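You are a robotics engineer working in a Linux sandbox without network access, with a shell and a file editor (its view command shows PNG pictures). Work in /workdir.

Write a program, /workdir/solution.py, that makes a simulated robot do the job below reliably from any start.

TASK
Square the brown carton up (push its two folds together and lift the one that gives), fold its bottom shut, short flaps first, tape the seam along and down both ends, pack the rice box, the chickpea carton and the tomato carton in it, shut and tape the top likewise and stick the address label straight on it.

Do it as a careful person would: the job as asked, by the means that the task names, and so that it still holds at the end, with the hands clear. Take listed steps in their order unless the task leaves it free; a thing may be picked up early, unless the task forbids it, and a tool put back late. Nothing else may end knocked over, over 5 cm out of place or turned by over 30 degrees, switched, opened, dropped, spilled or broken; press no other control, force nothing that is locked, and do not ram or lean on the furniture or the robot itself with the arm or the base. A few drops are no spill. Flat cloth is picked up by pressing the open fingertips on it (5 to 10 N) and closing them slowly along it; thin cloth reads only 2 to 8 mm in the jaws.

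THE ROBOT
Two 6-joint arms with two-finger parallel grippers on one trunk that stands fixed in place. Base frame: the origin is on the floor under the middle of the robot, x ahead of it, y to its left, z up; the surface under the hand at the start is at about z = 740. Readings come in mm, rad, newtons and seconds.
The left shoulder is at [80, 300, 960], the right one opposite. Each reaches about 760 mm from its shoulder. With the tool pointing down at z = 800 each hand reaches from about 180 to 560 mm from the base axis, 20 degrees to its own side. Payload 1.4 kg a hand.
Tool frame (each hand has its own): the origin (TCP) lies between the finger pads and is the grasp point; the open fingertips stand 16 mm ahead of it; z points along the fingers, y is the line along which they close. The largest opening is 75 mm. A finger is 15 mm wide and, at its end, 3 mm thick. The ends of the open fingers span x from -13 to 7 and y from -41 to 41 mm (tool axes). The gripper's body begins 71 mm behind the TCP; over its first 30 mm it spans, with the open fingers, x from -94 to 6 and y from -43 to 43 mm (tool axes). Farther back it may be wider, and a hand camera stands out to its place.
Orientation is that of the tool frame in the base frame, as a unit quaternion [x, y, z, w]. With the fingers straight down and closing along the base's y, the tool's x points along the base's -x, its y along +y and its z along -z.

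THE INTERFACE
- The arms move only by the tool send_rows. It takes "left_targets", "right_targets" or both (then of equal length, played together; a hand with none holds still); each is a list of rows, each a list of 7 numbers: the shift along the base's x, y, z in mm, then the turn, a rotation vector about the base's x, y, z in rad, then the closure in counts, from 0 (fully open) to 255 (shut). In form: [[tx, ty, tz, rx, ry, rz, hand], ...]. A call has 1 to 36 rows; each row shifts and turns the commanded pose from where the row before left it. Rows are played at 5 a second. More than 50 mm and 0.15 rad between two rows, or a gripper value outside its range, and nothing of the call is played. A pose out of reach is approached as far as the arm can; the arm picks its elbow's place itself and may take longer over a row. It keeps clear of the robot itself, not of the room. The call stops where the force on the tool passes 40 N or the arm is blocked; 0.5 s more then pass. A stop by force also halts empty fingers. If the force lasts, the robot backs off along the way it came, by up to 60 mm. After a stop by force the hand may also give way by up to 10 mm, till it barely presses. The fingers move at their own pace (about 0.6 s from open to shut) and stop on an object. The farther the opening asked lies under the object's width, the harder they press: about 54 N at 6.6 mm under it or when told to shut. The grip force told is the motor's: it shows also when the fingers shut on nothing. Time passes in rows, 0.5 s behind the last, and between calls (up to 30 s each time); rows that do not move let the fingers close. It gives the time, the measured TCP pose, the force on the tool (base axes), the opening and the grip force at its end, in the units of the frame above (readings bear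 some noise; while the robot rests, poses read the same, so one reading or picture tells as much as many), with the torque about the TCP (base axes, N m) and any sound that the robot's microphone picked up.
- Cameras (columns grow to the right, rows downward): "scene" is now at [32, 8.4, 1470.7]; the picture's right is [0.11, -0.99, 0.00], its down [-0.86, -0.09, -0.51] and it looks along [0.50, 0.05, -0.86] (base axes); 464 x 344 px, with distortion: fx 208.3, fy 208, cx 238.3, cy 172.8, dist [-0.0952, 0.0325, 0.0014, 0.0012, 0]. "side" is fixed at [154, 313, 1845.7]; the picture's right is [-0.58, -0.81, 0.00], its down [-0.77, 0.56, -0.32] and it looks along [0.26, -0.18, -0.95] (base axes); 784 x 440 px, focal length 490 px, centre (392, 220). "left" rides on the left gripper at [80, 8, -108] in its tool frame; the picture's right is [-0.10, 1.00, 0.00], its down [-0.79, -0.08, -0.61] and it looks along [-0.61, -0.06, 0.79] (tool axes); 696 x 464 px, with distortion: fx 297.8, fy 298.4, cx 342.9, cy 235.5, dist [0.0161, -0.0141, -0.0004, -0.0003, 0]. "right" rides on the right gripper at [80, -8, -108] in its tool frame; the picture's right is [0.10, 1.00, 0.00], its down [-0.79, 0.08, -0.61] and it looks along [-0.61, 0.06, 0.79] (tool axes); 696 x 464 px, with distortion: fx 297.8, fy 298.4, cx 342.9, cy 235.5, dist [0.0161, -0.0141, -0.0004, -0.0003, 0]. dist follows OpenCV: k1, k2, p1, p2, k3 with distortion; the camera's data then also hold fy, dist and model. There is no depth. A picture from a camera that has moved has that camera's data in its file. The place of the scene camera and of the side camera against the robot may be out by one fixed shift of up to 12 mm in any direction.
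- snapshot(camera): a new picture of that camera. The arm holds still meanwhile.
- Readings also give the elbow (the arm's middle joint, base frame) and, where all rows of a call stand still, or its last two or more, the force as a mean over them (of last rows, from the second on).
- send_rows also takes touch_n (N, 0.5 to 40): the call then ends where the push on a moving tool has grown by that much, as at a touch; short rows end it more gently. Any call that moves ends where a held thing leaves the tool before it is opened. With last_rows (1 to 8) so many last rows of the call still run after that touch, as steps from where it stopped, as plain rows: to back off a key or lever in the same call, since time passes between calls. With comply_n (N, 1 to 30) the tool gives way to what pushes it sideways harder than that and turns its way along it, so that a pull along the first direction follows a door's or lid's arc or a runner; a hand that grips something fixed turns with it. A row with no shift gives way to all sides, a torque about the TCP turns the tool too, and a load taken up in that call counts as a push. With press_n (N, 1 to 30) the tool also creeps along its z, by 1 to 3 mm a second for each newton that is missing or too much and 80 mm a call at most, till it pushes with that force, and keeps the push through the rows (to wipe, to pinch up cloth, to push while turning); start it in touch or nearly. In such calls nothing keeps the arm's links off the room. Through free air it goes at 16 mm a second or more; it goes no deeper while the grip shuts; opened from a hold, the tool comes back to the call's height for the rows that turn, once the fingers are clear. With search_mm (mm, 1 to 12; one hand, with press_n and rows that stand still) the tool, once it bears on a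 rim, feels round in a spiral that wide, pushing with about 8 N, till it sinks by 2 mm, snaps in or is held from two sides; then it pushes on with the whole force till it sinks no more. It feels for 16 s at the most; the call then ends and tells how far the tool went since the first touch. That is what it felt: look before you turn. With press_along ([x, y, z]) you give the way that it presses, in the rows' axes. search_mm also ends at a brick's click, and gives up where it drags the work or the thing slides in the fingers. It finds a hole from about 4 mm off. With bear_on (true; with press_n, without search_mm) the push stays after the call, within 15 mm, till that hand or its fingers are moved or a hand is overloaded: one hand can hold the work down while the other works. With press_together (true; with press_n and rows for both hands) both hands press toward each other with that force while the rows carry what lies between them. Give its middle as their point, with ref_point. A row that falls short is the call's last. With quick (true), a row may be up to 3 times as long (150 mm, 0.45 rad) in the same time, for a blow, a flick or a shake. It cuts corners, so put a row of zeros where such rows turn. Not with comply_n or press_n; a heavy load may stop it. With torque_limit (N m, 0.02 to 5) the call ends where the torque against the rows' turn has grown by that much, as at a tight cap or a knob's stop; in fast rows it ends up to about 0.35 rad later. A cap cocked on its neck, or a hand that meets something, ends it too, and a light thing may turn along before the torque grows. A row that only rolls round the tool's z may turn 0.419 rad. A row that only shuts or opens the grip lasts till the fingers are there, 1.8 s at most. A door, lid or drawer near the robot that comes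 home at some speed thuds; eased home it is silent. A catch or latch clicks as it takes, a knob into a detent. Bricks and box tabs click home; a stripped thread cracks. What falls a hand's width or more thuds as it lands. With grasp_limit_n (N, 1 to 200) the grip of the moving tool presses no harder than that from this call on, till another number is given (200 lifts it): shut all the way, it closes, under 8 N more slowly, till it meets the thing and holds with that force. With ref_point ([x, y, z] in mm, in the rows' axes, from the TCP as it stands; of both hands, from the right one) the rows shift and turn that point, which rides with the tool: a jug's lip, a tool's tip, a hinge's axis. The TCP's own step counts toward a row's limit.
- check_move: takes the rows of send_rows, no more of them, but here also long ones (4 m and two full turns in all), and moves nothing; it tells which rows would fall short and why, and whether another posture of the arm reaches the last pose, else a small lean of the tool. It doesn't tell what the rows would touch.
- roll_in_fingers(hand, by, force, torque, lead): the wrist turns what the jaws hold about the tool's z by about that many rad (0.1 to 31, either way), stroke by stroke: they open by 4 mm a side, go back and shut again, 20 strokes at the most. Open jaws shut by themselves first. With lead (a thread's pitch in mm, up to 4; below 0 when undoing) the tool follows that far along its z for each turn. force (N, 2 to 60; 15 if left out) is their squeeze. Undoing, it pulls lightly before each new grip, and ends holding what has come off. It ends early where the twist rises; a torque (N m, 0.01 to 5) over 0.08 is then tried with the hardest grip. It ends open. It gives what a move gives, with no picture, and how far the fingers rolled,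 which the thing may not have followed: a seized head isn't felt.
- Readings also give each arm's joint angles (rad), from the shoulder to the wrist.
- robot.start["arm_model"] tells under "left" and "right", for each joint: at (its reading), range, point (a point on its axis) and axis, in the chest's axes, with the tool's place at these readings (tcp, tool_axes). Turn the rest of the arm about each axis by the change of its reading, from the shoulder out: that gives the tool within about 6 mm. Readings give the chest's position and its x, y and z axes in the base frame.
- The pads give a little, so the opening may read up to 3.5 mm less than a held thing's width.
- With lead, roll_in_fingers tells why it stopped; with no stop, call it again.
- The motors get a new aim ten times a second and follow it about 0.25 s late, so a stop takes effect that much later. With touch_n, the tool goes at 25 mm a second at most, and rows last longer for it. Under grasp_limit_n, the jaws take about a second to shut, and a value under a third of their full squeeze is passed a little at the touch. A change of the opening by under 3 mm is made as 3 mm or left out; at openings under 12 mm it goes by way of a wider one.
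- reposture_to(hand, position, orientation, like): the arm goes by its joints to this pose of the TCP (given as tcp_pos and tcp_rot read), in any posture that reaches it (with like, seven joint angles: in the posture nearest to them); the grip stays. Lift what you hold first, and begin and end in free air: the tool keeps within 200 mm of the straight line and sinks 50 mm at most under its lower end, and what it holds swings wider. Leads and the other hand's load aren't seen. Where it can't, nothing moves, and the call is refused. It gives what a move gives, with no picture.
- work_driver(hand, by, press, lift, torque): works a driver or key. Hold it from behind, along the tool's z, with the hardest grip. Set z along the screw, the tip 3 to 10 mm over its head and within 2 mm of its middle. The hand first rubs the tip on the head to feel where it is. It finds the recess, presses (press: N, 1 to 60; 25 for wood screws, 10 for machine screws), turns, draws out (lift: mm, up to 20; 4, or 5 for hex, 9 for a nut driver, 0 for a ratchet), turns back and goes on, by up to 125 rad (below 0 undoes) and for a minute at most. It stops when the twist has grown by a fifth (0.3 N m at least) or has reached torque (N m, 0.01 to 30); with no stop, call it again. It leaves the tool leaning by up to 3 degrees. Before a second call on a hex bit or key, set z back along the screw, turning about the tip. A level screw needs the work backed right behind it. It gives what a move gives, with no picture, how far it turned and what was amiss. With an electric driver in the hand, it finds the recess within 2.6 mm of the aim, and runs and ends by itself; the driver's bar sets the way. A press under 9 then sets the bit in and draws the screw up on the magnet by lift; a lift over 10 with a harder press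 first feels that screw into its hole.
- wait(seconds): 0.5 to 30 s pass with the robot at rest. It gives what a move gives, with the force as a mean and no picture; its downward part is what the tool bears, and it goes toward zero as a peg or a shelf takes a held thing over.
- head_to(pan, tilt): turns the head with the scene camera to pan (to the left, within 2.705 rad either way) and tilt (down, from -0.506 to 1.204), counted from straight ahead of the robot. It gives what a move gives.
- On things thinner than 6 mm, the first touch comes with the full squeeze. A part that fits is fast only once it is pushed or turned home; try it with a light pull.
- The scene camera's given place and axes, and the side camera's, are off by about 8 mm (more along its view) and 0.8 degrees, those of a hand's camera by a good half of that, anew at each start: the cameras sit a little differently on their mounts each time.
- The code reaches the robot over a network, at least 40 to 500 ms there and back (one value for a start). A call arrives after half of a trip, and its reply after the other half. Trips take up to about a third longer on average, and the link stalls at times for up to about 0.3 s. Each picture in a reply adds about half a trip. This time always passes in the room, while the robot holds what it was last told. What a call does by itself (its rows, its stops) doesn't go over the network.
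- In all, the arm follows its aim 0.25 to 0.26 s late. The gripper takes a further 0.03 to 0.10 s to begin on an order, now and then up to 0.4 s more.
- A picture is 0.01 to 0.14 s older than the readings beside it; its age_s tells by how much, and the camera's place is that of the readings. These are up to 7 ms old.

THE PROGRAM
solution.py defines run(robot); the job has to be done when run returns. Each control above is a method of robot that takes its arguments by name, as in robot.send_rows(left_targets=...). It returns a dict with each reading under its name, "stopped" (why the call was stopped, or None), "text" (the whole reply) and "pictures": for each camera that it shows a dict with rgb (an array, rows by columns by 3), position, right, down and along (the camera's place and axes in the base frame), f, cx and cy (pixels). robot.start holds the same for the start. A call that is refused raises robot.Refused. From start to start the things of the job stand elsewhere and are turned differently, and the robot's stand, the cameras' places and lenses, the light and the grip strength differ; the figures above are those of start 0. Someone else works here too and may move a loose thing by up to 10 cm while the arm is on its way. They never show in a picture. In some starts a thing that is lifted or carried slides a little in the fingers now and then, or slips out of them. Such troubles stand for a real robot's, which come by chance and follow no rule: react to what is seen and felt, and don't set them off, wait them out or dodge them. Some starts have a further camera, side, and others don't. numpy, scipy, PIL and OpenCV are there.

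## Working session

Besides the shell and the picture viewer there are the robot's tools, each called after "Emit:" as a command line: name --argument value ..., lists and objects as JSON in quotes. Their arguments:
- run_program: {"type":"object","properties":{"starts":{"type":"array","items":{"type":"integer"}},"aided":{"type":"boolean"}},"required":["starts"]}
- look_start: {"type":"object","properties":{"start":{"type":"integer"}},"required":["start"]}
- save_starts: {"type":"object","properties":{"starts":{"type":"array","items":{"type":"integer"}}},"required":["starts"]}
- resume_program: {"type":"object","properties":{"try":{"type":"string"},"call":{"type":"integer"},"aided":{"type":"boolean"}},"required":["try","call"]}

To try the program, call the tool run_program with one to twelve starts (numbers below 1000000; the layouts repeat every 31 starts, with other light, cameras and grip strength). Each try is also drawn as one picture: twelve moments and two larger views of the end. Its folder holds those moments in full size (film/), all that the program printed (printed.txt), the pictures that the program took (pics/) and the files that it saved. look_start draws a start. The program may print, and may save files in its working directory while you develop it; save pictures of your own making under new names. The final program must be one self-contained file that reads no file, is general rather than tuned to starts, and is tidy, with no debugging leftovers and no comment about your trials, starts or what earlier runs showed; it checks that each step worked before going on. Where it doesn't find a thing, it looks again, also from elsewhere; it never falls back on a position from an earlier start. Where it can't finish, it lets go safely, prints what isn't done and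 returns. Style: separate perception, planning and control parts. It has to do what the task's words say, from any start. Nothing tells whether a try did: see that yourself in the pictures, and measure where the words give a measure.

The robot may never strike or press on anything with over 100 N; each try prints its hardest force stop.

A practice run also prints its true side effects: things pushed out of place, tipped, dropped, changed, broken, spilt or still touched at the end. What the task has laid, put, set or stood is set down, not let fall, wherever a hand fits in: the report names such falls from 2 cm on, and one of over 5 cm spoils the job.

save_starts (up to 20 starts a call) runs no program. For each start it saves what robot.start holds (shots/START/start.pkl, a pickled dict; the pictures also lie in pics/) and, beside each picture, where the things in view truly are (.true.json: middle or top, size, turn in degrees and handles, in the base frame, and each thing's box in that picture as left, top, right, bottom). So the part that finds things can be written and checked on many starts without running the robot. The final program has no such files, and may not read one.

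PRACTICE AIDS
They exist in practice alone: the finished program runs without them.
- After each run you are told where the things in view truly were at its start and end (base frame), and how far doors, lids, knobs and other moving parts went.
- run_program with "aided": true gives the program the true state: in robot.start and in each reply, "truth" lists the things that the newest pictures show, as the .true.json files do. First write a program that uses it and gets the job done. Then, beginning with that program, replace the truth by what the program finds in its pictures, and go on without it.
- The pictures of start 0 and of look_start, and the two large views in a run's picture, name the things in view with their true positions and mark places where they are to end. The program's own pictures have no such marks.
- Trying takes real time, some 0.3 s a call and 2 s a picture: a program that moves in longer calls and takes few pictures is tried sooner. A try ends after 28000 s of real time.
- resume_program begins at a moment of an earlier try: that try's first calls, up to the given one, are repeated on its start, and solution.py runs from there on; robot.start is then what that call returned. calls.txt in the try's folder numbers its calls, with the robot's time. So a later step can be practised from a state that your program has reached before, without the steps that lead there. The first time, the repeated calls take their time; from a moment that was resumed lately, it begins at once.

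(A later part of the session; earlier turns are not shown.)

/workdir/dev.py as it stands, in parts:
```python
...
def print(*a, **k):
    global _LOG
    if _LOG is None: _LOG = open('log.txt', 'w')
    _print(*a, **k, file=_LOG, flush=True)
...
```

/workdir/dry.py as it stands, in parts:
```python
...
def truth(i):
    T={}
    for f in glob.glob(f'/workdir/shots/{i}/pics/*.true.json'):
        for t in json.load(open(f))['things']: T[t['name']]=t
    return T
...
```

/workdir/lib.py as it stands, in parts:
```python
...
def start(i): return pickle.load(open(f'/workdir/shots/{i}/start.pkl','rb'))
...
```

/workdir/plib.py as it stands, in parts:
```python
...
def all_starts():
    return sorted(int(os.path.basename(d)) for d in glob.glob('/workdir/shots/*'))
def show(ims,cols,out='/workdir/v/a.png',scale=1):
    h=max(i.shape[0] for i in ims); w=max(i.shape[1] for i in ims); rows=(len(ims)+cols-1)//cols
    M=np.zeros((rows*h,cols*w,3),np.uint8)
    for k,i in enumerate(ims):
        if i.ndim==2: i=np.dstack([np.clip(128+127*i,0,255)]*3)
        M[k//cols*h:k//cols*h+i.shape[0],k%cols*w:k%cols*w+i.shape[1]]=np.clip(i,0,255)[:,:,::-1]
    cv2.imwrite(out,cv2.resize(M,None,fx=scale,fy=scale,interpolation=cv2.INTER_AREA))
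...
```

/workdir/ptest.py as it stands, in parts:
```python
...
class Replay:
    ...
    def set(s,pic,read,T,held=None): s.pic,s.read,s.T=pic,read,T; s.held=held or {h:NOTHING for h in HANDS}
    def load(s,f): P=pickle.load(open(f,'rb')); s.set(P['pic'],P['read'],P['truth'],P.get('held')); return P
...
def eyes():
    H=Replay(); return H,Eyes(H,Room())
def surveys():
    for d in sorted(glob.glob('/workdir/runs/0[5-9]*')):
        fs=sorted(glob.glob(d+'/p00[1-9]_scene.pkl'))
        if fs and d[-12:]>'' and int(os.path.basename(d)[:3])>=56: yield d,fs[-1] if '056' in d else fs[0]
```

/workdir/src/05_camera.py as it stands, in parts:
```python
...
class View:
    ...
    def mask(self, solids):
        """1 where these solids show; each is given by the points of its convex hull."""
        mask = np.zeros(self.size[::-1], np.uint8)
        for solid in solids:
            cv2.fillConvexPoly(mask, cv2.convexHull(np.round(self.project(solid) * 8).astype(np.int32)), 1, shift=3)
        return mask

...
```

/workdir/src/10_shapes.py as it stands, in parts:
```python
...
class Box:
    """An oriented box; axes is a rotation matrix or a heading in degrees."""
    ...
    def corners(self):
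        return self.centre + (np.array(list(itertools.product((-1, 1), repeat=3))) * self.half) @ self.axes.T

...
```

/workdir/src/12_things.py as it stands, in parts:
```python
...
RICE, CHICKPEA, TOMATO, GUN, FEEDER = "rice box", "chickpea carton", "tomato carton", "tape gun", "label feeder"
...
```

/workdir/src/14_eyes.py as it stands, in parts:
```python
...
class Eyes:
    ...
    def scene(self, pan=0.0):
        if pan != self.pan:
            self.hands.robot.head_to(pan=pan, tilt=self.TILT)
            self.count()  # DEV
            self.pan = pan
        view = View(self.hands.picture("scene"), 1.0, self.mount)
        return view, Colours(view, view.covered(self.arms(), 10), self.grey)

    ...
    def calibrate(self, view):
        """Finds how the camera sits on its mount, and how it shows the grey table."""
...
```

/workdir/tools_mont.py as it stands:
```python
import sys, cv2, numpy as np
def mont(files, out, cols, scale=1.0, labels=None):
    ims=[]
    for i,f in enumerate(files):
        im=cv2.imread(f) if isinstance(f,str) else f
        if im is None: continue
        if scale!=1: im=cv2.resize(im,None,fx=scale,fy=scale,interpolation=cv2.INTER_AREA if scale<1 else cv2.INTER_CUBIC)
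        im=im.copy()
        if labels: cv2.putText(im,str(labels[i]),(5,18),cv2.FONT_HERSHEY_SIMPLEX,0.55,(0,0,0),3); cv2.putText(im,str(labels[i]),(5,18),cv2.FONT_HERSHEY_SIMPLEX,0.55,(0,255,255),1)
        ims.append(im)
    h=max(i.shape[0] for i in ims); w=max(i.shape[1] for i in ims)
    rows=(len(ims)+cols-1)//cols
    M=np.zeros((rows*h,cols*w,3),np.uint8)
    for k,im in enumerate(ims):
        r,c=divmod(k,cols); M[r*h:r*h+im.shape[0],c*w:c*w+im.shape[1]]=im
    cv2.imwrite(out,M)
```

```bash
cd /workdir && cat dev.py e.py mk.sh dry.py dryall.sh ptest.py t37.py plib.py
```

```text
# ---- development hooks
import pickle, os, sys
np.set_printoptions(precision=1, suppress=True, linewidth=200)
DEV = dict(n=0, truth={}, log=[])
_LOG = None
_print = print
def print(*a, **k):
    global _LOG
    if _LOG is None: _LOG = open('log.txt', 'w')
    _print(*a, **k, file=_LOG, flush=True)
def _trace(s, part):
    DEV['n'] += 1
    o = s.read
    extra = [l for l in o['text'].split('\n') if not l.startswith(('stops so far', 'clock', 'left_', 'right_', 'chest', 'head pan')) and 'joints allow' not in l]
    out = '%3d t%5.1f' % (DEV['n'], o['clock'])
    for h in part:
        p, R = s.pose(h)
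        out += ' | %s %s e%s r%s F%s o%.1f' % (h[0], np.round(s.aim[h][0]).astype(int), p - s.aim[h][0], np.round(np.degrees(rotvec(R @ s.aim[h][1].T))).astype(int), np.round(s.force(h)).astype(int), s.opening(h))
    print(out.replace('  ', ' ').replace('[ ', '['), _short(' ; '.join(extra))[:300])
    DEV['log'].append((DEV['n'], {k: v for k, v in o.items() if k not in ('pictures', 'text')}, dict(s.aim), dict(s.closure)))
    if not DRY: pickle.dump(DEV['log'], open('reads.pkl', 'wb'))
def _seen(s, camera, reply):
    DEV['n'] += 1
    for t in reply.get('truth', []) or []:
        DEV['truth'][t['name']] = t
    DEV['last_truth'] = {t['name']: t for t in reply.get('truth', []) or []}
    pic = reply['pictures'][camera]
    if DRY: return
    cv2.imwrite('p%03d_%s.jpg' % (DEV['n'], camera), pic['rgb'][:, :, ::-1] if camera in ('scene', 'side') else pic['rgb'][::-1, ::-1, ::-1], [1, 92])
    pickle.dump(dict(pic=pic, truth=DEV['last_truth'], tag=DEV.pop('tag', {}), room=room_state(s.room), held=dict(s.held), read={k: v for k, v in s.read.items() if k not in ('pictures', 'text', 'arm_model')}), open('p%03d_%s.pkl' % (DEV['n'], camera), 'wb'))
    print('%3d picture %s' % (DEV['n'], camera))
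Hands.trace = _trace
Hands.seen = _seen
def _short(t):
    import re
    t = re.sub(r'stopped in row (\d+) \((\w)\w+ hand\): the force on the tool changed by as much.*?tool got', r'TOUCH\1\2', t)
    t = t.replace(' (the readings are from after the stop); the commanded pose is now the measured one', '').replace('the force on the tool passed its limit at', 'FORCE')
    return t.replace(' hand out of reach, approached as far as the arm can', ' OUT').replace(' (1 is at the shoulder)', '')
DRY = 'dry' in os.getcwd()
if DRY: Strip.correct = lambda *a: None
LOCAL = {'': ('centre', (0, 0, -86.75)), ' back wall': ('centre', (0, 0, 86.75)), ' left wall': ('centre', (121.75, 0, 0)), ' right wall': ('centre', (-121.75, 0, 0))}
for _e, _k in ((' top flap', -1), (' bottom flap', 1)):
    LOCAL.update({' front' + _e: ('pivot', (0, 50.5 * _k, -86.75)), ' back' + _e: ('pivot', (0, 50.5 * _k, 86.75)), ' left' + _e: ('pivot', (121.75, 47 * _k, 0)), ' right' + _e: ('pivot', (-121.75, 47 * _k, 0))})
def true_carton(T, c):
    """the carton c moved to where the truth has it; and the worst misfit"""
    pairs = []
    for n, (key, loc) in LOCAL.items():
        t = T.get('brown carton' + n)
        if t is None: continue
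        loc = np.array(loc, float)
        if c.flat:
            k = (loc[2] + 86.75) / 173.5; loc = vec(np.clip(loc[0], -120, 120) - 170 * k, loc[1], 0)
        pairs.append((loc, np.array(t[key])))
        if 'front' in n or 'back' in n:
            if 'flap' in n: a = np.array(t['axis']); a = a * np.sign(a @ c.left); pairs += [(loc + EX * k, np.array(t[key]) + a * k) for k in (-120, 120)]
    if len(pairs) < 2: return None, 0
    A = np.array([turn(EX, c.tip) @ a for a, b in pairs]); B = np.array([b for a, b in pairs])
    a, b = A - A.mean(0), B - B.mean(0)
    psi = np.degrees(np.arctan2(np.sum(a[:, 0] * b[:, 1] - a[:, 1] * b[:, 0]), np.sum(a[:, :2] * b[:, :2])))
    R = turn(EZ, psi); new = c.but(xy=B.mean(0) - R @ A.mean(0), psi=psi)
    return new, np.abs(new.centre + A @ R.T - B).max()
def angles(T):
    return ' '.join('%s=%d' % (''.join(w[0] for w in n.split()[2:]), t['now']) for n, t in sorted(T.items()) if 'now' in t)
EDGES = np.array([(545,368,235),(552,356,228),(528,469,284),(583,406,332),(570,358,288),(659,227,276),(680,339,320),(583,266,280),(649,341,324),(689,317,300),(538,325,228),(592,394,268),(608,245,296),(734,218,378),(542,345,276),(584,454,284),(577,229,228),(618,220,270),(504,272,288),(570,258,272),(658,221,268),(635,267,268),(674,339,336),(639,257,304),(606,314,270),(520,308,240),(564,332,232),(571,268,276),(669,275,328),(620,358,328),(629,171,284)])
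TNAME = {GUN: 'red tape gun', FEEDER: 'address label'}
class TruthEyes:
    def __init__(s, H, room): s.H, s.room = H, room
    def look(s, cam='scene', **tag):
        DEV['tag'] = tag; s.H.picture(cam); T = dict(DEV['last_truth'])
        return T
    def survey(s):
        for t in s.H.robot.start['truth']: DEV['truth'][t['name']] = t
        if not DRY:
            for pan in (0.5, -0.5, 0):
                s.H.robot.head_to(pan=pan, tilt=1.1); DEV['n'] += 1; s.look(what='survey')
        T = DEV['truth']; room = s.room
        for n in list(ITEMS) + [GUN, FEEDER]: room.poses[n] = s.pose(T, n)
        room.carton = true_carton(T, Carton((0, 0), 90, flat=True))[0]
        room.edge = float(min(EDGES, key=lambda e: np.linalg.norm(room.poses[FEEDER][0][:2] - e[:2]))[2])
        print('   edge', room.edge)
    def pose(s, T, n):
        t = T[TNAME.get(n, n)]; R = turn(EZ, t['yaw'])
        if n in ITEMS and n in s.room.poses and R[:, 0] @ s.room.poses[n][1][:, 0] < 0: R = turn(EZ, t['yaw'] + 180)
        if n in s.room.poses: print('   %s off' % n, np.array(t['centre']) - s.room.poses[n][0], round(heading((s.room.poses[n][1].T @ R)[:, 0])), 'tilt', t.get('tilt'))
        return np.array(t['centre']), R
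    def find(s, n):
        if DRY: return
        T = s.look(what=n)
        if TNAME.get(n, n) in T: s.room.poses[n] = s.pose(T, n)
        else: print('   NOT SEEN', n)
    def close_up(s, hand, n):
        if DRY: return s.room.carton if n == 'carton' else s.room.poses[n]
        T = s.look(hand, what=n)
        if n == 'carton': return None
        if TNAME.get(n, n) not in T: print('   NOT SEEN', n); return None
        pose = s.pose(T, n)
        if np.linalg.norm(pose[0] - s.room.poses[n][0]) > 30: return None
        s.room.poses[n] = pose
        return pose
    def see_packed(s, hand, n):
        if DRY: return
        t = s.look(hand, what='packed').get(n)
        if t: print('   packed', n, s.room.carton.offsets(np.array(t['centre'])), t['yaw'], t.get('tilt'))
    def find_carton(s, expected=None):
        c = s.room.carton = expected or s.room.carton
        if DRY: return c
        T = s.look(what='carton'); new, miss = true_carton(T, c)
        if new is None: print('   NOT SEEN carton'); return c
        print('   carton tip %d' % c.tip, new.centre[:2], '%.1f' % new.psi, 'off', (new.centre - c.centre)[:2], '%.1f' % (new.psi - c.psi), 'miss %d' % miss, angles(T))
        if miss > 40: raise SystemExit('carton is not as expected')
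        s.room.carton = new
        return new
    def peek(s):
        if DRY: return
        T = s.look(what='peek'); new, miss = true_carton(T, s.room.carton)
        print('   peek', new and new.centre[:2], new and round(new.psi, 1), 'tilt', T.get('brown carton', {}).get('tilt'), angles(T))
    def find_roller(s, plan, cam):
        if DRY: return
        s.look(cam, what='roller'); tr = true_roller(s.H, plan, DEV['last_truth'])
        if tr is not None and cam == 'left': plan.offset[1] += plan.roller(s.H.pose('right'))[1] - tr[1] + plan.DRIFT * plan.FIRST_NOSE
        print('     ROLLER', cam, plan.roller(s.H.pose('right')), 'true', tr, 'off', plan.offset)
def true_roller(H, plan, T):
    c = plan.carton; g = compose(H.pose('right'), inverse(TAPING_GRASP)); t = T.get('red tape gun')
    if not t or 'handles' not in t: return None
    d = unit(np.array(t['handles'][0]) - t['centre']); d0 = unit(g[1] @ vec(-93.2, -17.6, 0)); Rt = Rot.from_rotvec(np.cross(d0, d)).as_matrix() @ g[1]
    return (true_carton(T, c)[0] or c).offsets(np.array(t['centre']) + Rt @ ROLLER)
def roller(strip, plan):
    if not DRY: print('     roller', plan.roller(strip.hands.pose('right')), 'off', plan.offset)
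if 'Eyes' not in globals(): Eyes = TruthEyes
def room_state(room):
    return dict(vars(room), carton=room.carton and {k: getattr(room.carton, k) for k in ('centre', 'psi', 'tip', 'flat', 'shut', 'spread', 'folded')})
def load_room(room, st):
    vars(room).update(st); c = st['carton'] and dict(st['carton'])
    room.carton = c and Carton(c.pop('centre'), **c)
    return room
def mark(J, k, label=''):
    st = dict(k=k, hands={k: v for k, v in vars(J.hands).items() if k not in ('robot', 'room', 'read')}, room=room_state(J.room), holding=J.holding, gun_home=J.gun_home,
              workplace=J.workplace and (J.workplace.flat.centre, J.workplace.keep_clear, J.workplace.flat.psi), truth=DEV['truth'], eyes={k: v for k, v in vars(J.eyes).items() if k not in ('H', 'hands', 'room')})
    pickle.dump(st, open('state%03d.pkl' % DEV['n'], 'wb')); print('=== MARK', DEV['n'], 'step', k, label, 't', round(J.hands.read['clock']))
def resume(robot, run, call):
    import glob
    J = Job(robot); d = glob.glob('/workdir/runs/%s*' % run)[0]; st = pickle.load(open(d + '/state%03d.pkl' % call, 'rb'))
    vars(J.hands).update(st['hands']); load_room(J.room, st['room']); J.holding, J.gun_home, DEV['truth'] = st['holding'], st['gun_home'], st['truth']; vars(J.eyes).update(st['eyes'])
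    if st['workplace']: J.workplace = Workplace.__new__(Workplace); J.workplace.flat = Carton(st['workplace'][0], st['workplace'][2], flat=True); J.workplace.keep_clear = st['workplace'][1]; f = J.workplace.flat; J.workplace.standing = f.but(flat=False, tip=90, xy=(min(f.centre[0], max(435, J.room.edge + 92)), f.centre[1]))
    DEV['log'] = [x for x in pickle.load(open(d + '/reads.pkl', 'rb')) if x[0] <= call]; DEV['n'] = call
    return J, st['k']
def steps(J, first=0, last=99, tries=3):
    for k, (name, step) in list(enumerate(J.steps()))[first:last + 1]:
        mark(J, k, name); J.persist(step, tries)
    mark(J, k + 1, 'end')
    if last == 99: J.let_go()
def run(robot):
    import traceback
    try: exp(robot)
    except BaseException: print('!!! ' + traceback.format_exc()[-700:])
def exp(robot):
    J,k=resume(robot,'056_start111',245); steps(J,k,k,tries=1)
#!/bin/bash
cd /workdir; cat src/*.py dev.py e.py > solution.py; python3 -m py_compile solution.py
# kinematic dry run of solution.py
import sys,os,pickle,json,glob,numpy as np
src=open('/workdir/solution.py').read()
D='/tmp/dry'+sys.argv[1]; os.makedirs(D,exist_ok=True); os.chdir(D)
G={'__name__':'sol'}; exec(compile(src,'solution.py','exec'),G)
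Rot=G['Rot']; Box=G['Box']; turn=G['turn']; EZ=G['EZ']; vec=G['vec']
def truth(i):
    T={}
    for f in glob.glob(f'/workdir/shots/{i}/pics/*.true.json'):
        for t in json.load(open(f))['things']: T[t['name']]=t
    return T
class Fake:
    class Refused(Exception): pass
    def __init__(s,i,state=None):
        s.start=pickle.load(open(f'/workdir/shots/{i}/start.pkl','rb')); s.T=truth(i); s.start['truth']=list(s.T.values())
        if 'red tape gun' not in s.T or 'brown carton' not in s.T:
            o=truth(20 if i!=29 else i)
            if 'red tape gun' not in s.T: s.T['red tape gun']=dict(o['red tape gun'],centre=[520,-260,769.]); s.start['truth']=list(s.T.values())
        if state: s.start.update(state)
        for o in os.environ.get('OBS','').split():
            n,v=o.split(':'); v=[float(x) for x in v.split(',')]
            for k,t in s.T.items():
                if n in k: t['centre'][:2]=v[:2]; t['yaw']=v[2]
        s.o={k:v for k,v in s.start.items() if k not in('pictures',)}; s.n=0; s.floor={}
        s.M={h:G['ArmModel'](h) for h in G['HANDS']}; T=s.T
        s.obs={n[:4]:Box(T[n]['centre'],T[n]['size'],T[n]['yaw']) for n in('rice box','chickpea carton','tomato carton')}
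        l=T['address label']; Rl=turn(EZ,l['yaw']); s.obs['feeder']=Box(np.array(l['centre'])+Rl[:,1]*26-EZ*38,[120,118,75],l['yaw'])
        if 'red tape gun' in T:
            g=T['red tape gun']; Rg=turn(EZ,g['yaw']); gc=np.array(g['centre'])
            s.obs['roll']=Box(gc+Rg@vec(36,7.5,0),[100,100,58],Rg); s.obs['handle']=Box(gc+Rg@vec(-89,-17,0),[128,24,36],Rg)
        s.obs['table']=Box([800,0,640],[1100,2000,200],0); s.obs['beam']=Box([0,0,835],[260,900,80],0)
    def pose(s,h): return np.array(s.o[h+'_tcp_pos']),Rot.from_quat(s.o[h+'_tcp_rot']).as_matrix()
    def send_rows(s,left_targets=None,right_targets=None,**k):
        s.n+=1; rows={h:r for h,r in(('left',left_targets),('right',right_targets)) if r}; worst={}; s.o['stopped']=None; s.o['text']=''
        for i in range(len(next(iter(rows.values())))):
            sp={}
            for h in G['HANDS']:
                p,R=s.pose(h)
                if h in rows:
                    r=rows[h][i]; assert np.linalg.norm(r[:3])<=50 and np.linalg.norm(r[3:6])<=0.15 or k.get('quick')
                    r=np.array(r); ref=s.pose('right')[0]+k['ref_point'] if 'ref_point' in k and i==0 and h=='left' else locals().get('ref')
                    if 'ref_point' in k: p=ref+Rot.from_rotvec(r[3:6]).as_matrix()@(p-ref); ref=ref+(r[:3] if h=='right' else 0)
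                    p=p+r[:3]; R=Rot.from_rotvec(r[3:6]).as_matrix()@R
                    want=75*(1-r[6]/255)
                    if 'grasp_limit_n' in k: s.floor[h]=(24 if s.o[h+'_opening']>40 else 0) if i==0 else s.floor[h]
                    elif want>0: s.floor[h]=0
                    s.o[h+'_opening']=max(want,s.floor.get(h,0))
                sp[h]=G['spheres_at'](h,[(p,R)],s.o[h+'_opening'])[0]
                if h in rows:
                    low=np.min(sp[h][:,2]-sp[h][:,3])-740
                    if 'touch_n' in k and low<0 and r[2]<0: p=p-EZ*low; s.o['stopped']='touch'; sp[h]=G['spheres_at'](h,[(p,R)],s.o[h+'_opening'])[0]
                    s.o[h+'_tcp_pos']=list(p); s.o[h+'_tcp_rot']=list(Rot.from_matrix(R).as_quat())
                    q,m=s.M[h].solve(p,R)
                    if m<0.03 and m<worst.get(h+' REACH',(9,))[0]: worst[h+' REACH']=(round(m,2),i,np.round(q,2).tolist(),np.round(p).tolist())
                    for n,b in list(s.obs.items())[3:4]+list(s.obs.items())[-2:]:
                        c=G['clearance'](sp[h],[b])
                        if c<(-1 if n=='table' else 5) and c<worst.get(h+' '+n,(99,))[0]: worst[h+' '+n]=(round(c),i)
            g=G['gap_between'](sp['left'],sp['right'])
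            if g<15 and g<worst.get('hands',(99,))[0]: worst['hands']=(round(g),i)
            if s.o['stopped']: break
        s.o['clock']+=0.2*i+0.7
        if worst: print(s.n,str(worst).replace('np.float64',''))
        return dict(s.o)
    def snapshot(s,camera):
        s.n+=1; return dict(truth=list(s.T.values()),pictures={camera:s.start['pictures'][camera]},text='',stopped=None)
    def __getattr__(s,n):
        def f(**k): s.n+=1; return dict(s.o)
        return f
state=None
if len(sys.argv)>3:
    state=[x for x in pickle.load(open(glob.glob('/workdir/runs/%s*'%sys.argv[2])[0]+'/reads.pkl','rb')) if x[0]<=int(sys.argv[3])][-1][1]
r=Fake(int(sys.argv[1]),state); G['run'](r); print('calls',r.n,'t',r.o['clock']); os.system(os.environ.get('F',"grep -v -e '^ *[0-9]* t' -e picture -e 'bbf' -e '^ *$' -e '^        ' -e span -e level log.txt"))
#!/bin/bash
cd /workdir
one(){ OMP_NUM_THREADS=1 OPENBLAS_NUM_THREADS=1 python3 dry.py $1 > /tmp/dryout_$1.txt 2>&1; }
export -f one
echo ${@:-$(seq 0 30)} | tr ' ' '\n' | xargs -P2 -I{} bash -c 'one {}'
for i in ${@:-$(seq 0 30)}; do python3 - $i <<'P'
import sys,re
t=open('/tmp/dryout_%s.txt'%sys.argv[1]).read()
low=[f'{a}{b}' for a,b in re.findall(r'plan (\w+) (-?[\d.]+)',t) if float(b)<0.4]
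last=re.findall(r'step (\d+)',t)
print(sys.argv[1],'step',last[-1:] ,re.findall(r'edge (\d+)',t),re.findall(r'workplace (\[.*?\])',t),'moves',t.count('Moving'),low,re.findall(r'!!! (\w+\(.*\))\n',t)[:1] or (t[-200:] if '!!!' in t or 'Error' in t else ''),[l[:70] for l in t.split('\n') if re.match(r'\d+ \{',l) and not re.match(r"\d+ \{'(left|right) table': \(-[0-9],",l) and 'REACH\': ((0.0' not in l])
P
done
from plib import *
class Replay:
    """Hands that hand out saved pictures"""
    def __init__(s): s.robot=s; s.held={h:NOTHING for h in HANDS}
    def head_to(s,**k): pass
    def set(s,pic,read,T,held=None): s.pic,s.read,s.T=pic,read,T; s.held=held or {h:NOTHING for h in HANDS}
    def load(s,f): P=pickle.load(open(f,'rb')); s.set(P['pic'],P['read'],P['truth'],P.get('held')); return P
    def picture(s,c): return s.pic
    pose=Hands.pose; opening=Hands.opening; spheres=Hands.spheres
TNAME = {GUN: 'red tape gun', FEEDER: 'address label'}
OUT=[]
def err(T,name,x):
    t=T.get(TNAME.get(name,name))
    return t and vec(*(x[:2]-t['centre'][:2]),wrap(x[2]-t['yaw'],180 if name in ITEMS else 360),x[3]-t['centre'][2])
Eyes.count=lambda s:None
Eyes.told=lambda s,name,x,*a:OUT.append((name,err(s.hands.T,name,x),x,*a))
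Eyes.told_carton=lambda s,*a:OUT.append(a)
def eyes():
    H=Replay(); return H,Eyes(H,Room())
def surveys():
    for d in sorted(glob.glob('/workdir/runs/0[5-9]*')):
        fs=sorted(glob.glob(d+'/p00[1-9]_scene.pkl'))
        if fs and d[-12:]>'' and int(os.path.basename(d)[:3])>=56: yield d,fs[-1] if '056' in d else fs[0]
from ptest import *
import time,builtins
for d,f in surveys():
    H,E=eyes(); P=H.load([g for g in sorted(glob.glob(d+'/p00*_scene.pkl'))][2]); OUT.clear(); t=time.time()
    H.T={**truth(int(d.split('start')[1])%31),**H.T}
    try: E.survey()
    except Failure as e: print(e)
    c=true_carton(H.T,E.room.carton)[0]
    print(d[-9:],'edge',E.room.edge,P['room']['edge'],'carton',E.room.carton.centre[:2]-c.centre[:2],round(E.room.carton.psi-c.psi,1),'t %.1f'%(time.time()-t))
    print('    ',*['%s %s %.2f%s'%(o[0][:4],o[1] if o[1] is None else o[1][:3],o[3],'' if o[4] is None or o[4][1]>50 else ' SIDE') for o in OUT])
from lib import *
exec(open('/workdir/dev.py').read().split("LOCAL = ")[1].split("EDGES =")[0].join(["LOCAL = ",""]))
def arms(read):
    out=[]
    for h in HANDS:
        q=np.array(read[h+'_joint angles'])
        pose=np.array(read[h+'_tcp_pos']),Rot.from_quat(read[h+'_tcp_rot']).as_matrix()
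        s=spheres_at(h,[pose],read[h+'_opening'])[0]
        out+=[s,[np.append(ARM[h].base+EZ*z,55) for z in (-40,20,70)]]
    return np.vstack(out)
def all_starts():
    return sorted(int(os.path.basename(d)) for d in glob.glob('/workdir/shots/*'))
def show(ims,cols,out='/workdir/v/a.png',scale=1):
    h=max(i.shape[0] for i in ims); w=max(i.shape[1] for i in ims); rows=(len(ims)+cols-1)//cols
    M=np.zeros((rows*h,cols*w,3),np.uint8)
    for k,i in enumerate(ims):
        if i.ndim==2: i=np.dstack([np.clip(128+127*i,0,255)]*3)
        M[k//cols*h:k//cols*h+i.shape[0],k%cols*w:k%cols*w+i.shape[1]]=np.clip(i,0,255)[:,:,::-1]
    cv2.imwrite(out,cv2.resize(M,None,fx=scale,fy=scale,interpolation=cv2.INTER_AREA))
def draw(view,solids,im=None,col=(0,255,0)):
    im=view.rgb.copy() if im is None else im
    w,n=outline(view,solids)
    for p in view.project(w@np.vstack(solids)):
        u,v=np.round(p).astype(int)
        if 0<=u<im.shape[1] and 0<=v<im.shape[0]: im[v,u]=col
    return im
```

```bash
cd /workdir && cat lib.py | head -30; python3 t37.py 2>&1 | grep -v -e mount -e 'flat carton'; cat > t38.py <<'E'
from ptest import *
ims=[]
for d,f in list(surveys())[:4]:
    H,E=eyes(); P=H.load([g for g in sorted(glob.glob(d+'/p00*_scene.pkl'))][2])
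    ims.append(cv2.resize(P['pic']['rgb'][:260],None,fx=2,fy=2,interpolation=cv2.INTER_CUBIC))
show(ims,2)
E
python3 t38.py
```

```text
import glob,pickle,json,sys,os
for f in sorted(glob.glob('/workdir/src/*.py')): exec(compile(open(f).read(),f,'exec'))
from tools_mont import mont
np.set_printoptions(precision=1,suppress=True,linewidth=200)
def start(i): return pickle.load(open(f'/workdir/shots/{i}/start.pkl','rb'))
def truth(i):
    T={}
    for f in glob.glob(f'/workdir/shots/{i}/pics/*.true.json'):
        for t in json.load(open(f))['things']: T[t['name']]=t
    return T
def rundir(run): return sorted(glob.glob('/workdir/runs/*'))[-1] if run=='last' else glob.glob('/workdir/runs/%s*'%run)[0]
def pic(run,n): return pickle.load(open(glob.glob(rundir(run)+'/p%03d_*.pkl'%n)[0],'rb'))
def plots(series,cols=3,w=330,h=230,out='/workdir/v/a.png'):
    """series: list of (title, [(x,y),...])"""
    rows=(len(series)+cols-1)//cols; im=np.full((rows*h,cols*w,3),255,np.uint8)
    C=[(200,0,0),(0,0,220),(0,150,0),(0,140,220),(150,0,150),(0,0,0)]
    for k,(t,xs) in enumerate(series):
        X=np.concatenate([x for x,y in xs]);Y=np.concatenate([y for x,y in xs]); x0,x1,y0,y1=X.min(),X.max()+1e-9,Y.min(),Y.max()+1e-9
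        ox,oy=(k%cols)*w,(k//cols)*h
        P=lambda x,y:(int(ox+10+(x-x0)/(x1-x0)*(w-20)),int(oy+h-10-(y-y0)/(y1-y0)*(h-35)))
        cv2.rectangle(im,P(x0,y0),P(x1,y1),(180,180,180))
        if x0<0<x1: cv2.line(im,P(0,y0),P(0,y1),(200,200,200))
        if y0<0<y1: cv2.line(im,P(x0,0),P(x1,0),(200,200,200))
        for j,(x,y) in enumerate(xs):
            for u,v in zip(x,y): cv2.circle(im,P(u,v),2,C[j%6],-1)
        cv2.putText(im,'%s x[%.3g,%.3g] y[%.3g,%.3g]'%(t,x0,x1,y0,y1),(ox+5,oy+15),0,0.42,(0,0,0))
    cv2.imwrite(out,im)
def true_room(T):
    room=Room()
    for n in ITEMS:
_start100 edge 268.0 250.0 carton [ 2.2 -1.6] 0.4 t 0.8
     tape [0.  4.6 1.6] 0.50 labe [ 1.1 -3.1 -0.5] 0.38 rice [ 2.7  2.3 -8.8] 0.21 SIDE chic [4.2 4.8 4.5] 0.39 SIDE toma [1.8 2.5 4.3] 0.30
the rice box is not to be seen
_start102 edge 322.0 250.0 carton [2.  0.2] 1.1 t 0.7
     tape [2.1 7.7 0.7] 0.47 labe [-632.7 -648.7   81.4] 0.78 rice [   41.6 -1271.9    61. ] 0.00 rice [   41.6 -1271.9    61. ] 0.00 rice [   41.6 -1271.9    61. ] 0.00
the rice box is not to be seen
_start106 edge 296.0 250.0 carton [-0.   0.8] 0.6 t 0.8
     tape [-4.5  8.1  0.5] 0.47 labe [-637.5 -558.6   50.9] 0.54 rice [ -248.  -1009.8   -13. ] 0.00 SIDE rice [ -248.  -1009.8   -13. ] 0.00 SIDE rice [ -248.  -1009.8   -13. ] 0.00 SIDE
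_start109 edge 224.0 250.0 carton [ 1.7 -1.5] 0.7 t 0.7
     tape [0.9 4.9 0.6] 0.49 labe [-479.1 -577.6   89. ] 0.55 rice [ 8.  -2.2  0. ] 0.49 SIDE chic [ 8.7 -1.1  3.3] 0.31 toma [ 0.8  4.5 10.5] 0.45
the rice box is not to be seen
_start111 edge 266.0 250.0 carton [-2.7 -0.9] 0.5 t 0.7
     tape [-5.7 10.7  1.4] 0.46 labe [-426.8 -615.1   68.9] 0.53 rice [-10.7  -8.5  -1.9] 0.09 SIDE rice [-10.7  -8.5  -1.9] 0.09 SIDE rice [-10.7  -8.5  -1.9] 0.09 SIDE
6_start93 edge 224.0 250.0 carton [-2.  -0.7] 1.3 t 0.7
     tape [-0.9  6.4  1.2] 0.45 labe [-4.2 -3.4 -0.6] 0.53 rice [ 7.  -4.3 -3.8] 0.50 SIDE chic [-10.8 -16.8  -0.1] 0.47 SIDE toma [-0.6  4.   9.8] 0.41
the rice box is not to be seen
6_start95 edge 244.0 250.0 carton [ 0.2 -4.8] 0.4 t 0.8
     tape [-0.7  5.9  1.2] 0.49 labe [-2.2 -5.1  0.1] 0.49 rice [ 3.7  2.  -0.3] 0.14 rice [ 3.7  2.  -0.3] 0.14 rice [ 3.7  2.  -0.3] 0.14
the rice box is not to be seen
6_start98 edge 270.0 250.0 carton [ 0.7 -1.2] 0.6 t 0.9
     tape [-0.4  5.3  1.2] 0.59 labe [-1.2 -1.5 -1.1] 0.41 rice [-288.3 -976.4  -64. ] 0.00 SIDE rice [-288.3 -976.4  -64. ] 0.00 SIDE rice [-288.3 -976.4  -64. ] 0.00 SIDE
```

View /workdir/v/a.png

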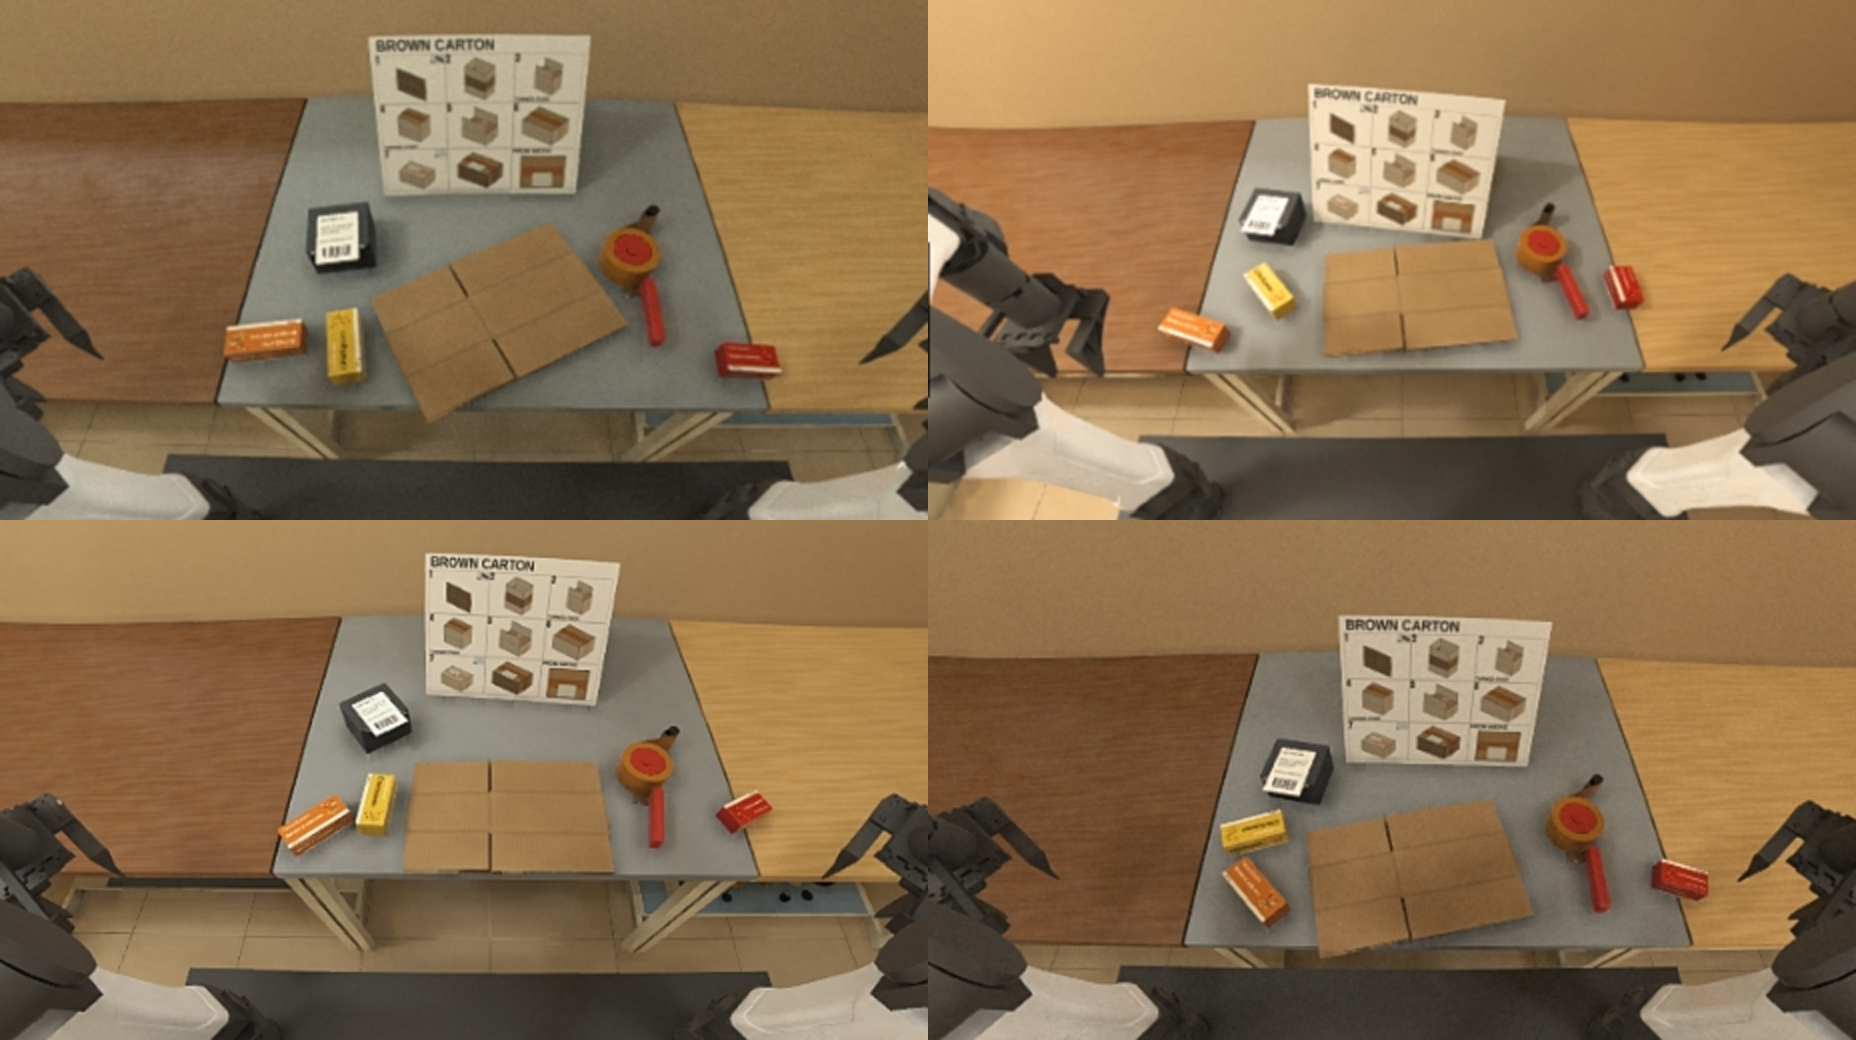

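```bash
cd /workdir && cat >> ptest.py <<'E'
def survey_set():
    """(label, pic, read, truth) of all first looks"""
    for d,f in surveys():
        P=pickle.load(open(sorted(glob.glob(d+'/p00*_scene.pkl'))[2],'rb')); yield d[-8:],P['pic'],P['read'],{**truth(int(d.split('start')[1])%31),**P['truth']}
    for i in all_starts():
        s=start(i); yield str(i),s['pictures']['scene'],s,truth(i)
E
cat > t39.py <<'E'
from ptest import *
import builtins
rows=[];ims=[]
for lab,pic,read,T in survey_set():
    H,E=eyes(); H.set(pic,read,T); p=builtins.print; builtins.print=lambda *a:None
    try: E.calibrate(E.scene()[0])
    except Failure: builtins.print=p; print(lab,'no calibration'); continue
    builtins.print=p
    v,c=E.scene(); t=T[RICE]
    m=cv2.erode(v.mask([Box(t['centre'],t['size'],t['yaw']).corners()]),np.ones((3,3)))>0
    w=v.mask([Box((520,600,740),(260,200,0)).corners()])>0
    k=T['brown carton']; km=v.mask([Box(k['centre'],(100,100,0)).corners()])>0
    r,g,b=np.moveaxis(v.rgb/E.grey,-1,0); warm=(r-b)/(r+b+.08)
    f=lambda m:'n%3d r %s w %s'%(min((m&c.known).sum(),999),*[np.round(np.percentile(a[m&c.known],(15,50,85))*100).astype(int) for a in (r,warm)]) if (m&c.known).sum()>30 else '-'
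    print('%8s'%lab,E.grey.astype(int),'rice',f(m),'| wood',f(w),'| card',f(km))
E
python3 t39.py
```

```text
start100 [116 115 101] rice n784 r [ 88 154 173] w [28 47 56] | wood n999 r [ 99 103 107] w [28 30 31] | card n723 r [115 121 124] w [27 28 29]
start102 [155 145 127] rice n478 r [100 157 163] w [14 39 49] | wood n999 r [106 111 115] w [29 30 32] | card n486 r [113 122 125] w [26 27 27]
start106 [132 126 111] rice n562 r [101 158 176] w [22 41 53] | wood n999 r [100 105 108] w [29 31 33] | card n559 r [121 126 128] w [25 25 26]
start109 [122 115 102] rice n498 r [126 142 159] w [25 51 60] | wood n999 r [84 90 94] w [32 33 35] | card n646 r [105 113 117] w [28 29 30]
start111 [164 152 139] rice n609 r [ 86 138 149] w [29 45 52] | wood n999 r [ 95  98 101] w [28 30 32] | card n632 r [114 119 122] w [26 27 27]
_start93 [139 133 117] rice n591 r [105 145 161] w [25 48 55] | wood n999 r [ 91  95 107] w [ 1 33 36] | card n704 r [ 96  99 102] w [29 30 31]
_start95 [125 121 113] rice n865 r [ 83 142 164] w [26 46 55] | wood n999 r [ 90  97 151] w [ 0 32 36] | card n674 r [116 123 126] w [25 26 27]
_start98 [168 164 147] rice n946 r [ 91 145 151] w [21 41 50] | wood n999 r [ 96 100 104] w [28 30 32] | card n948 r [109 113 116] w [26 27 28]
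       0 [149 144 130] rice n 77 r [ 86 159 168] w [35 48 55] | wood n 76 r [100 119 165] w [-1 28 44] | card n660 r [112 116 120] w [27 28 28]
       1 [147 139 123] rice n445 r [ 87 140 150] w [29 48 56] | wood n194 r [ 91 108 149] w [ 0  9 33] | card n693 r [102 108 112] w [27 28 29]
       2 [157 156 143] rice n989 r [ 86 144 156] w [18 42 52] | wood n913 r [ 92 121 153] w [ 0 31 51] | card n413 r [107 112 115] w [28 28 29]
       3 [143 134 120] rice n481 r [ 96 153 171] w [21 44 55] | wood n999 r [100 107 123] w [ 1 29 33] | card n514 r [117 122 125] w [26 27 27]
       4 [135 126 112] rice n794 r [ 87 151 167] w [35 50 58] | wood n999 r [ 96 107 116] w [28 31 34] | card n820 r [124 129 133] w [26 27 28]
       5 [145 140 122] rice n944 r [ 92 139 156] w [24 48 60] | wood n999 r [88 91 94] w [33 36 37] | card n394 r [105 109 112] w [28 29 30]
       6 [139 138 123] rice - | wood n431 r [ 96  99 101] w [26 28 32] | card n760 r [ 97 103 109] w [28 29 30]
       7 [140 127 110] rice n490 r [106 161 172] w [25 43 53] | wood - | card n640 r [110 113 116] w [26 28 29]
       8 [139 130 117] rice n456 r [106 157 173] w [21 44 53] | wood n999 r [ 98 102 108] w [26 28 31] | card n449 r [116 121 125] w [26 27 27]
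       9 [129 124 112] rice n609 r [103 163 180] w [16 48 58] | wood n719 r [ 96 101 161] w [29 32 43] | card n826 r [ 96 103 110] w [29 30 31]
      10 [146 139 123] rice n 32 r [132 148 160] w [19 43 51] | wood n190 r [90 93 95] w [29 31 33] | card n598 r [105 110 113] w [27 27 28]
      11 [167 156 140] rice n815 r [ 90 141 150] w [13 46 56] | wood n999 r [ 94 100 106] w [27 29 32] | card n815 r [107 114 118] w [27 28 29]
      12 [107  99  86] rice n 49 r [ 93 114 171] w [52 56 63] | wood n403 r [103 107 110] w [31 32 34] | card n750 r [114 122 125] w [27 29 30]
      13 [141 137 123] rice n541 r [103 167 178] w [18 40 51] | wood n999 r [109 113 116] w [27 29 31] | card n500 r [126 131 134] w [25 25 26]
      14 [147 125 103] rice n170 r [ 66  84 141] w [29 49 58] | wood n230 r [77 89 92] w [25 32 34] | card n464 r [ 95 102 105] w [28 30 32]
      15 [172 157 137] rice n360 r [ 54  91 114] w [29 47 53] | wood n318 r [66 70 72] w [28 30 31] | card n611 r [75 78 82] w [26 27 28]
      16 [138 137 132] rice n501 r [135 166 181] w [20 46 54] | wood - | card n520 r [126 130 132] w [25 26 26]
      17 [114 129 127] rice n153 r [ 96 114 167] w [12 40 51] | wood n170 r [109 112 114] w [30 31 32] | card n762 r [113 119 127] w [26 27 28]
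      18 [113 110  96] rice n976 r [ 93 154 170] w [34 51 61] | wood n999 r [103 107 111] w [29 31 33] | card n861 r [111 116 122] w [28 30 31]
      19 [129 122 105] rice n780 r [ 99 159 177] w [19 42 55] | wood - | card n627 r [108 112 116] w [27 28 29]
      20 [141 136 120] rice n515 r [113 163 175] w [ 6 33 48] | wood n260 r [105 108 111] w [30 31 31] | card n658 r [118 125 130] w [26 27 28]
      21 [157 140 119] rice n999 r [ 85 151 161] w [17 41 52] | wood n999 r [113 120 124] w [29 31 33] | card n883 r [126 133 137] w [26 27 27]
      22 [148 140 122] rice n588 r [ 90 157 169] w [21 47 58] | wood n999 r [ 93  98 105] w [30 32 34] | card n323 r [ 78 119 125] w [19 27 28]
      23 [145 136 116] rice n307 r [123 158 169] w [38 44 52] | wood - | card n466 r [112 116 118] w [26 27 27]
      24 [121 115  99] rice n585 r [ 86 157 176] w [15 40 56] | wood n231 r [ 97 149 173] w [-1 41 52] | card n755 r [101 106 111] w [28 29 31]
      25 [153 144 125] rice n519 r [104 158 164] w [35 48 57] | wood n317 r [101 106 108] w [27 30 32] | card n429 r [108 113 115] w [27 28 29]
      26 [134 134 119] rice n878 r [ 92 146 163] w [31 47 57] | wood n999 r [ 94 100 103] w [29 31 33] | card n523 r [101 108 112] w [28 29 30]
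      27 [132 123 108] rice n630 r [ 84 142 163] w [29 47 59] | wood n999 r [83 92 96] w [32 34 37] | card n440 r [103 109 114] w [28 29 30]
      28 [135 127 115] rice n281 r [147 159 178] w [21 47 61] | wood n641 r [ 87  99 159] w [28 31 45] | card n901 r [114 119 126] w [25 26 27]Traceback (most recent call last):
  File "/workdir/t39.py", line 12, in <module>
    k=T['brown carton']; km=v.mask([Box(k['centre'],(100,100,0)).corners()])>0
      ~^^^^^^^^^^^^^^^^
KeyError: 'brown carton'
```

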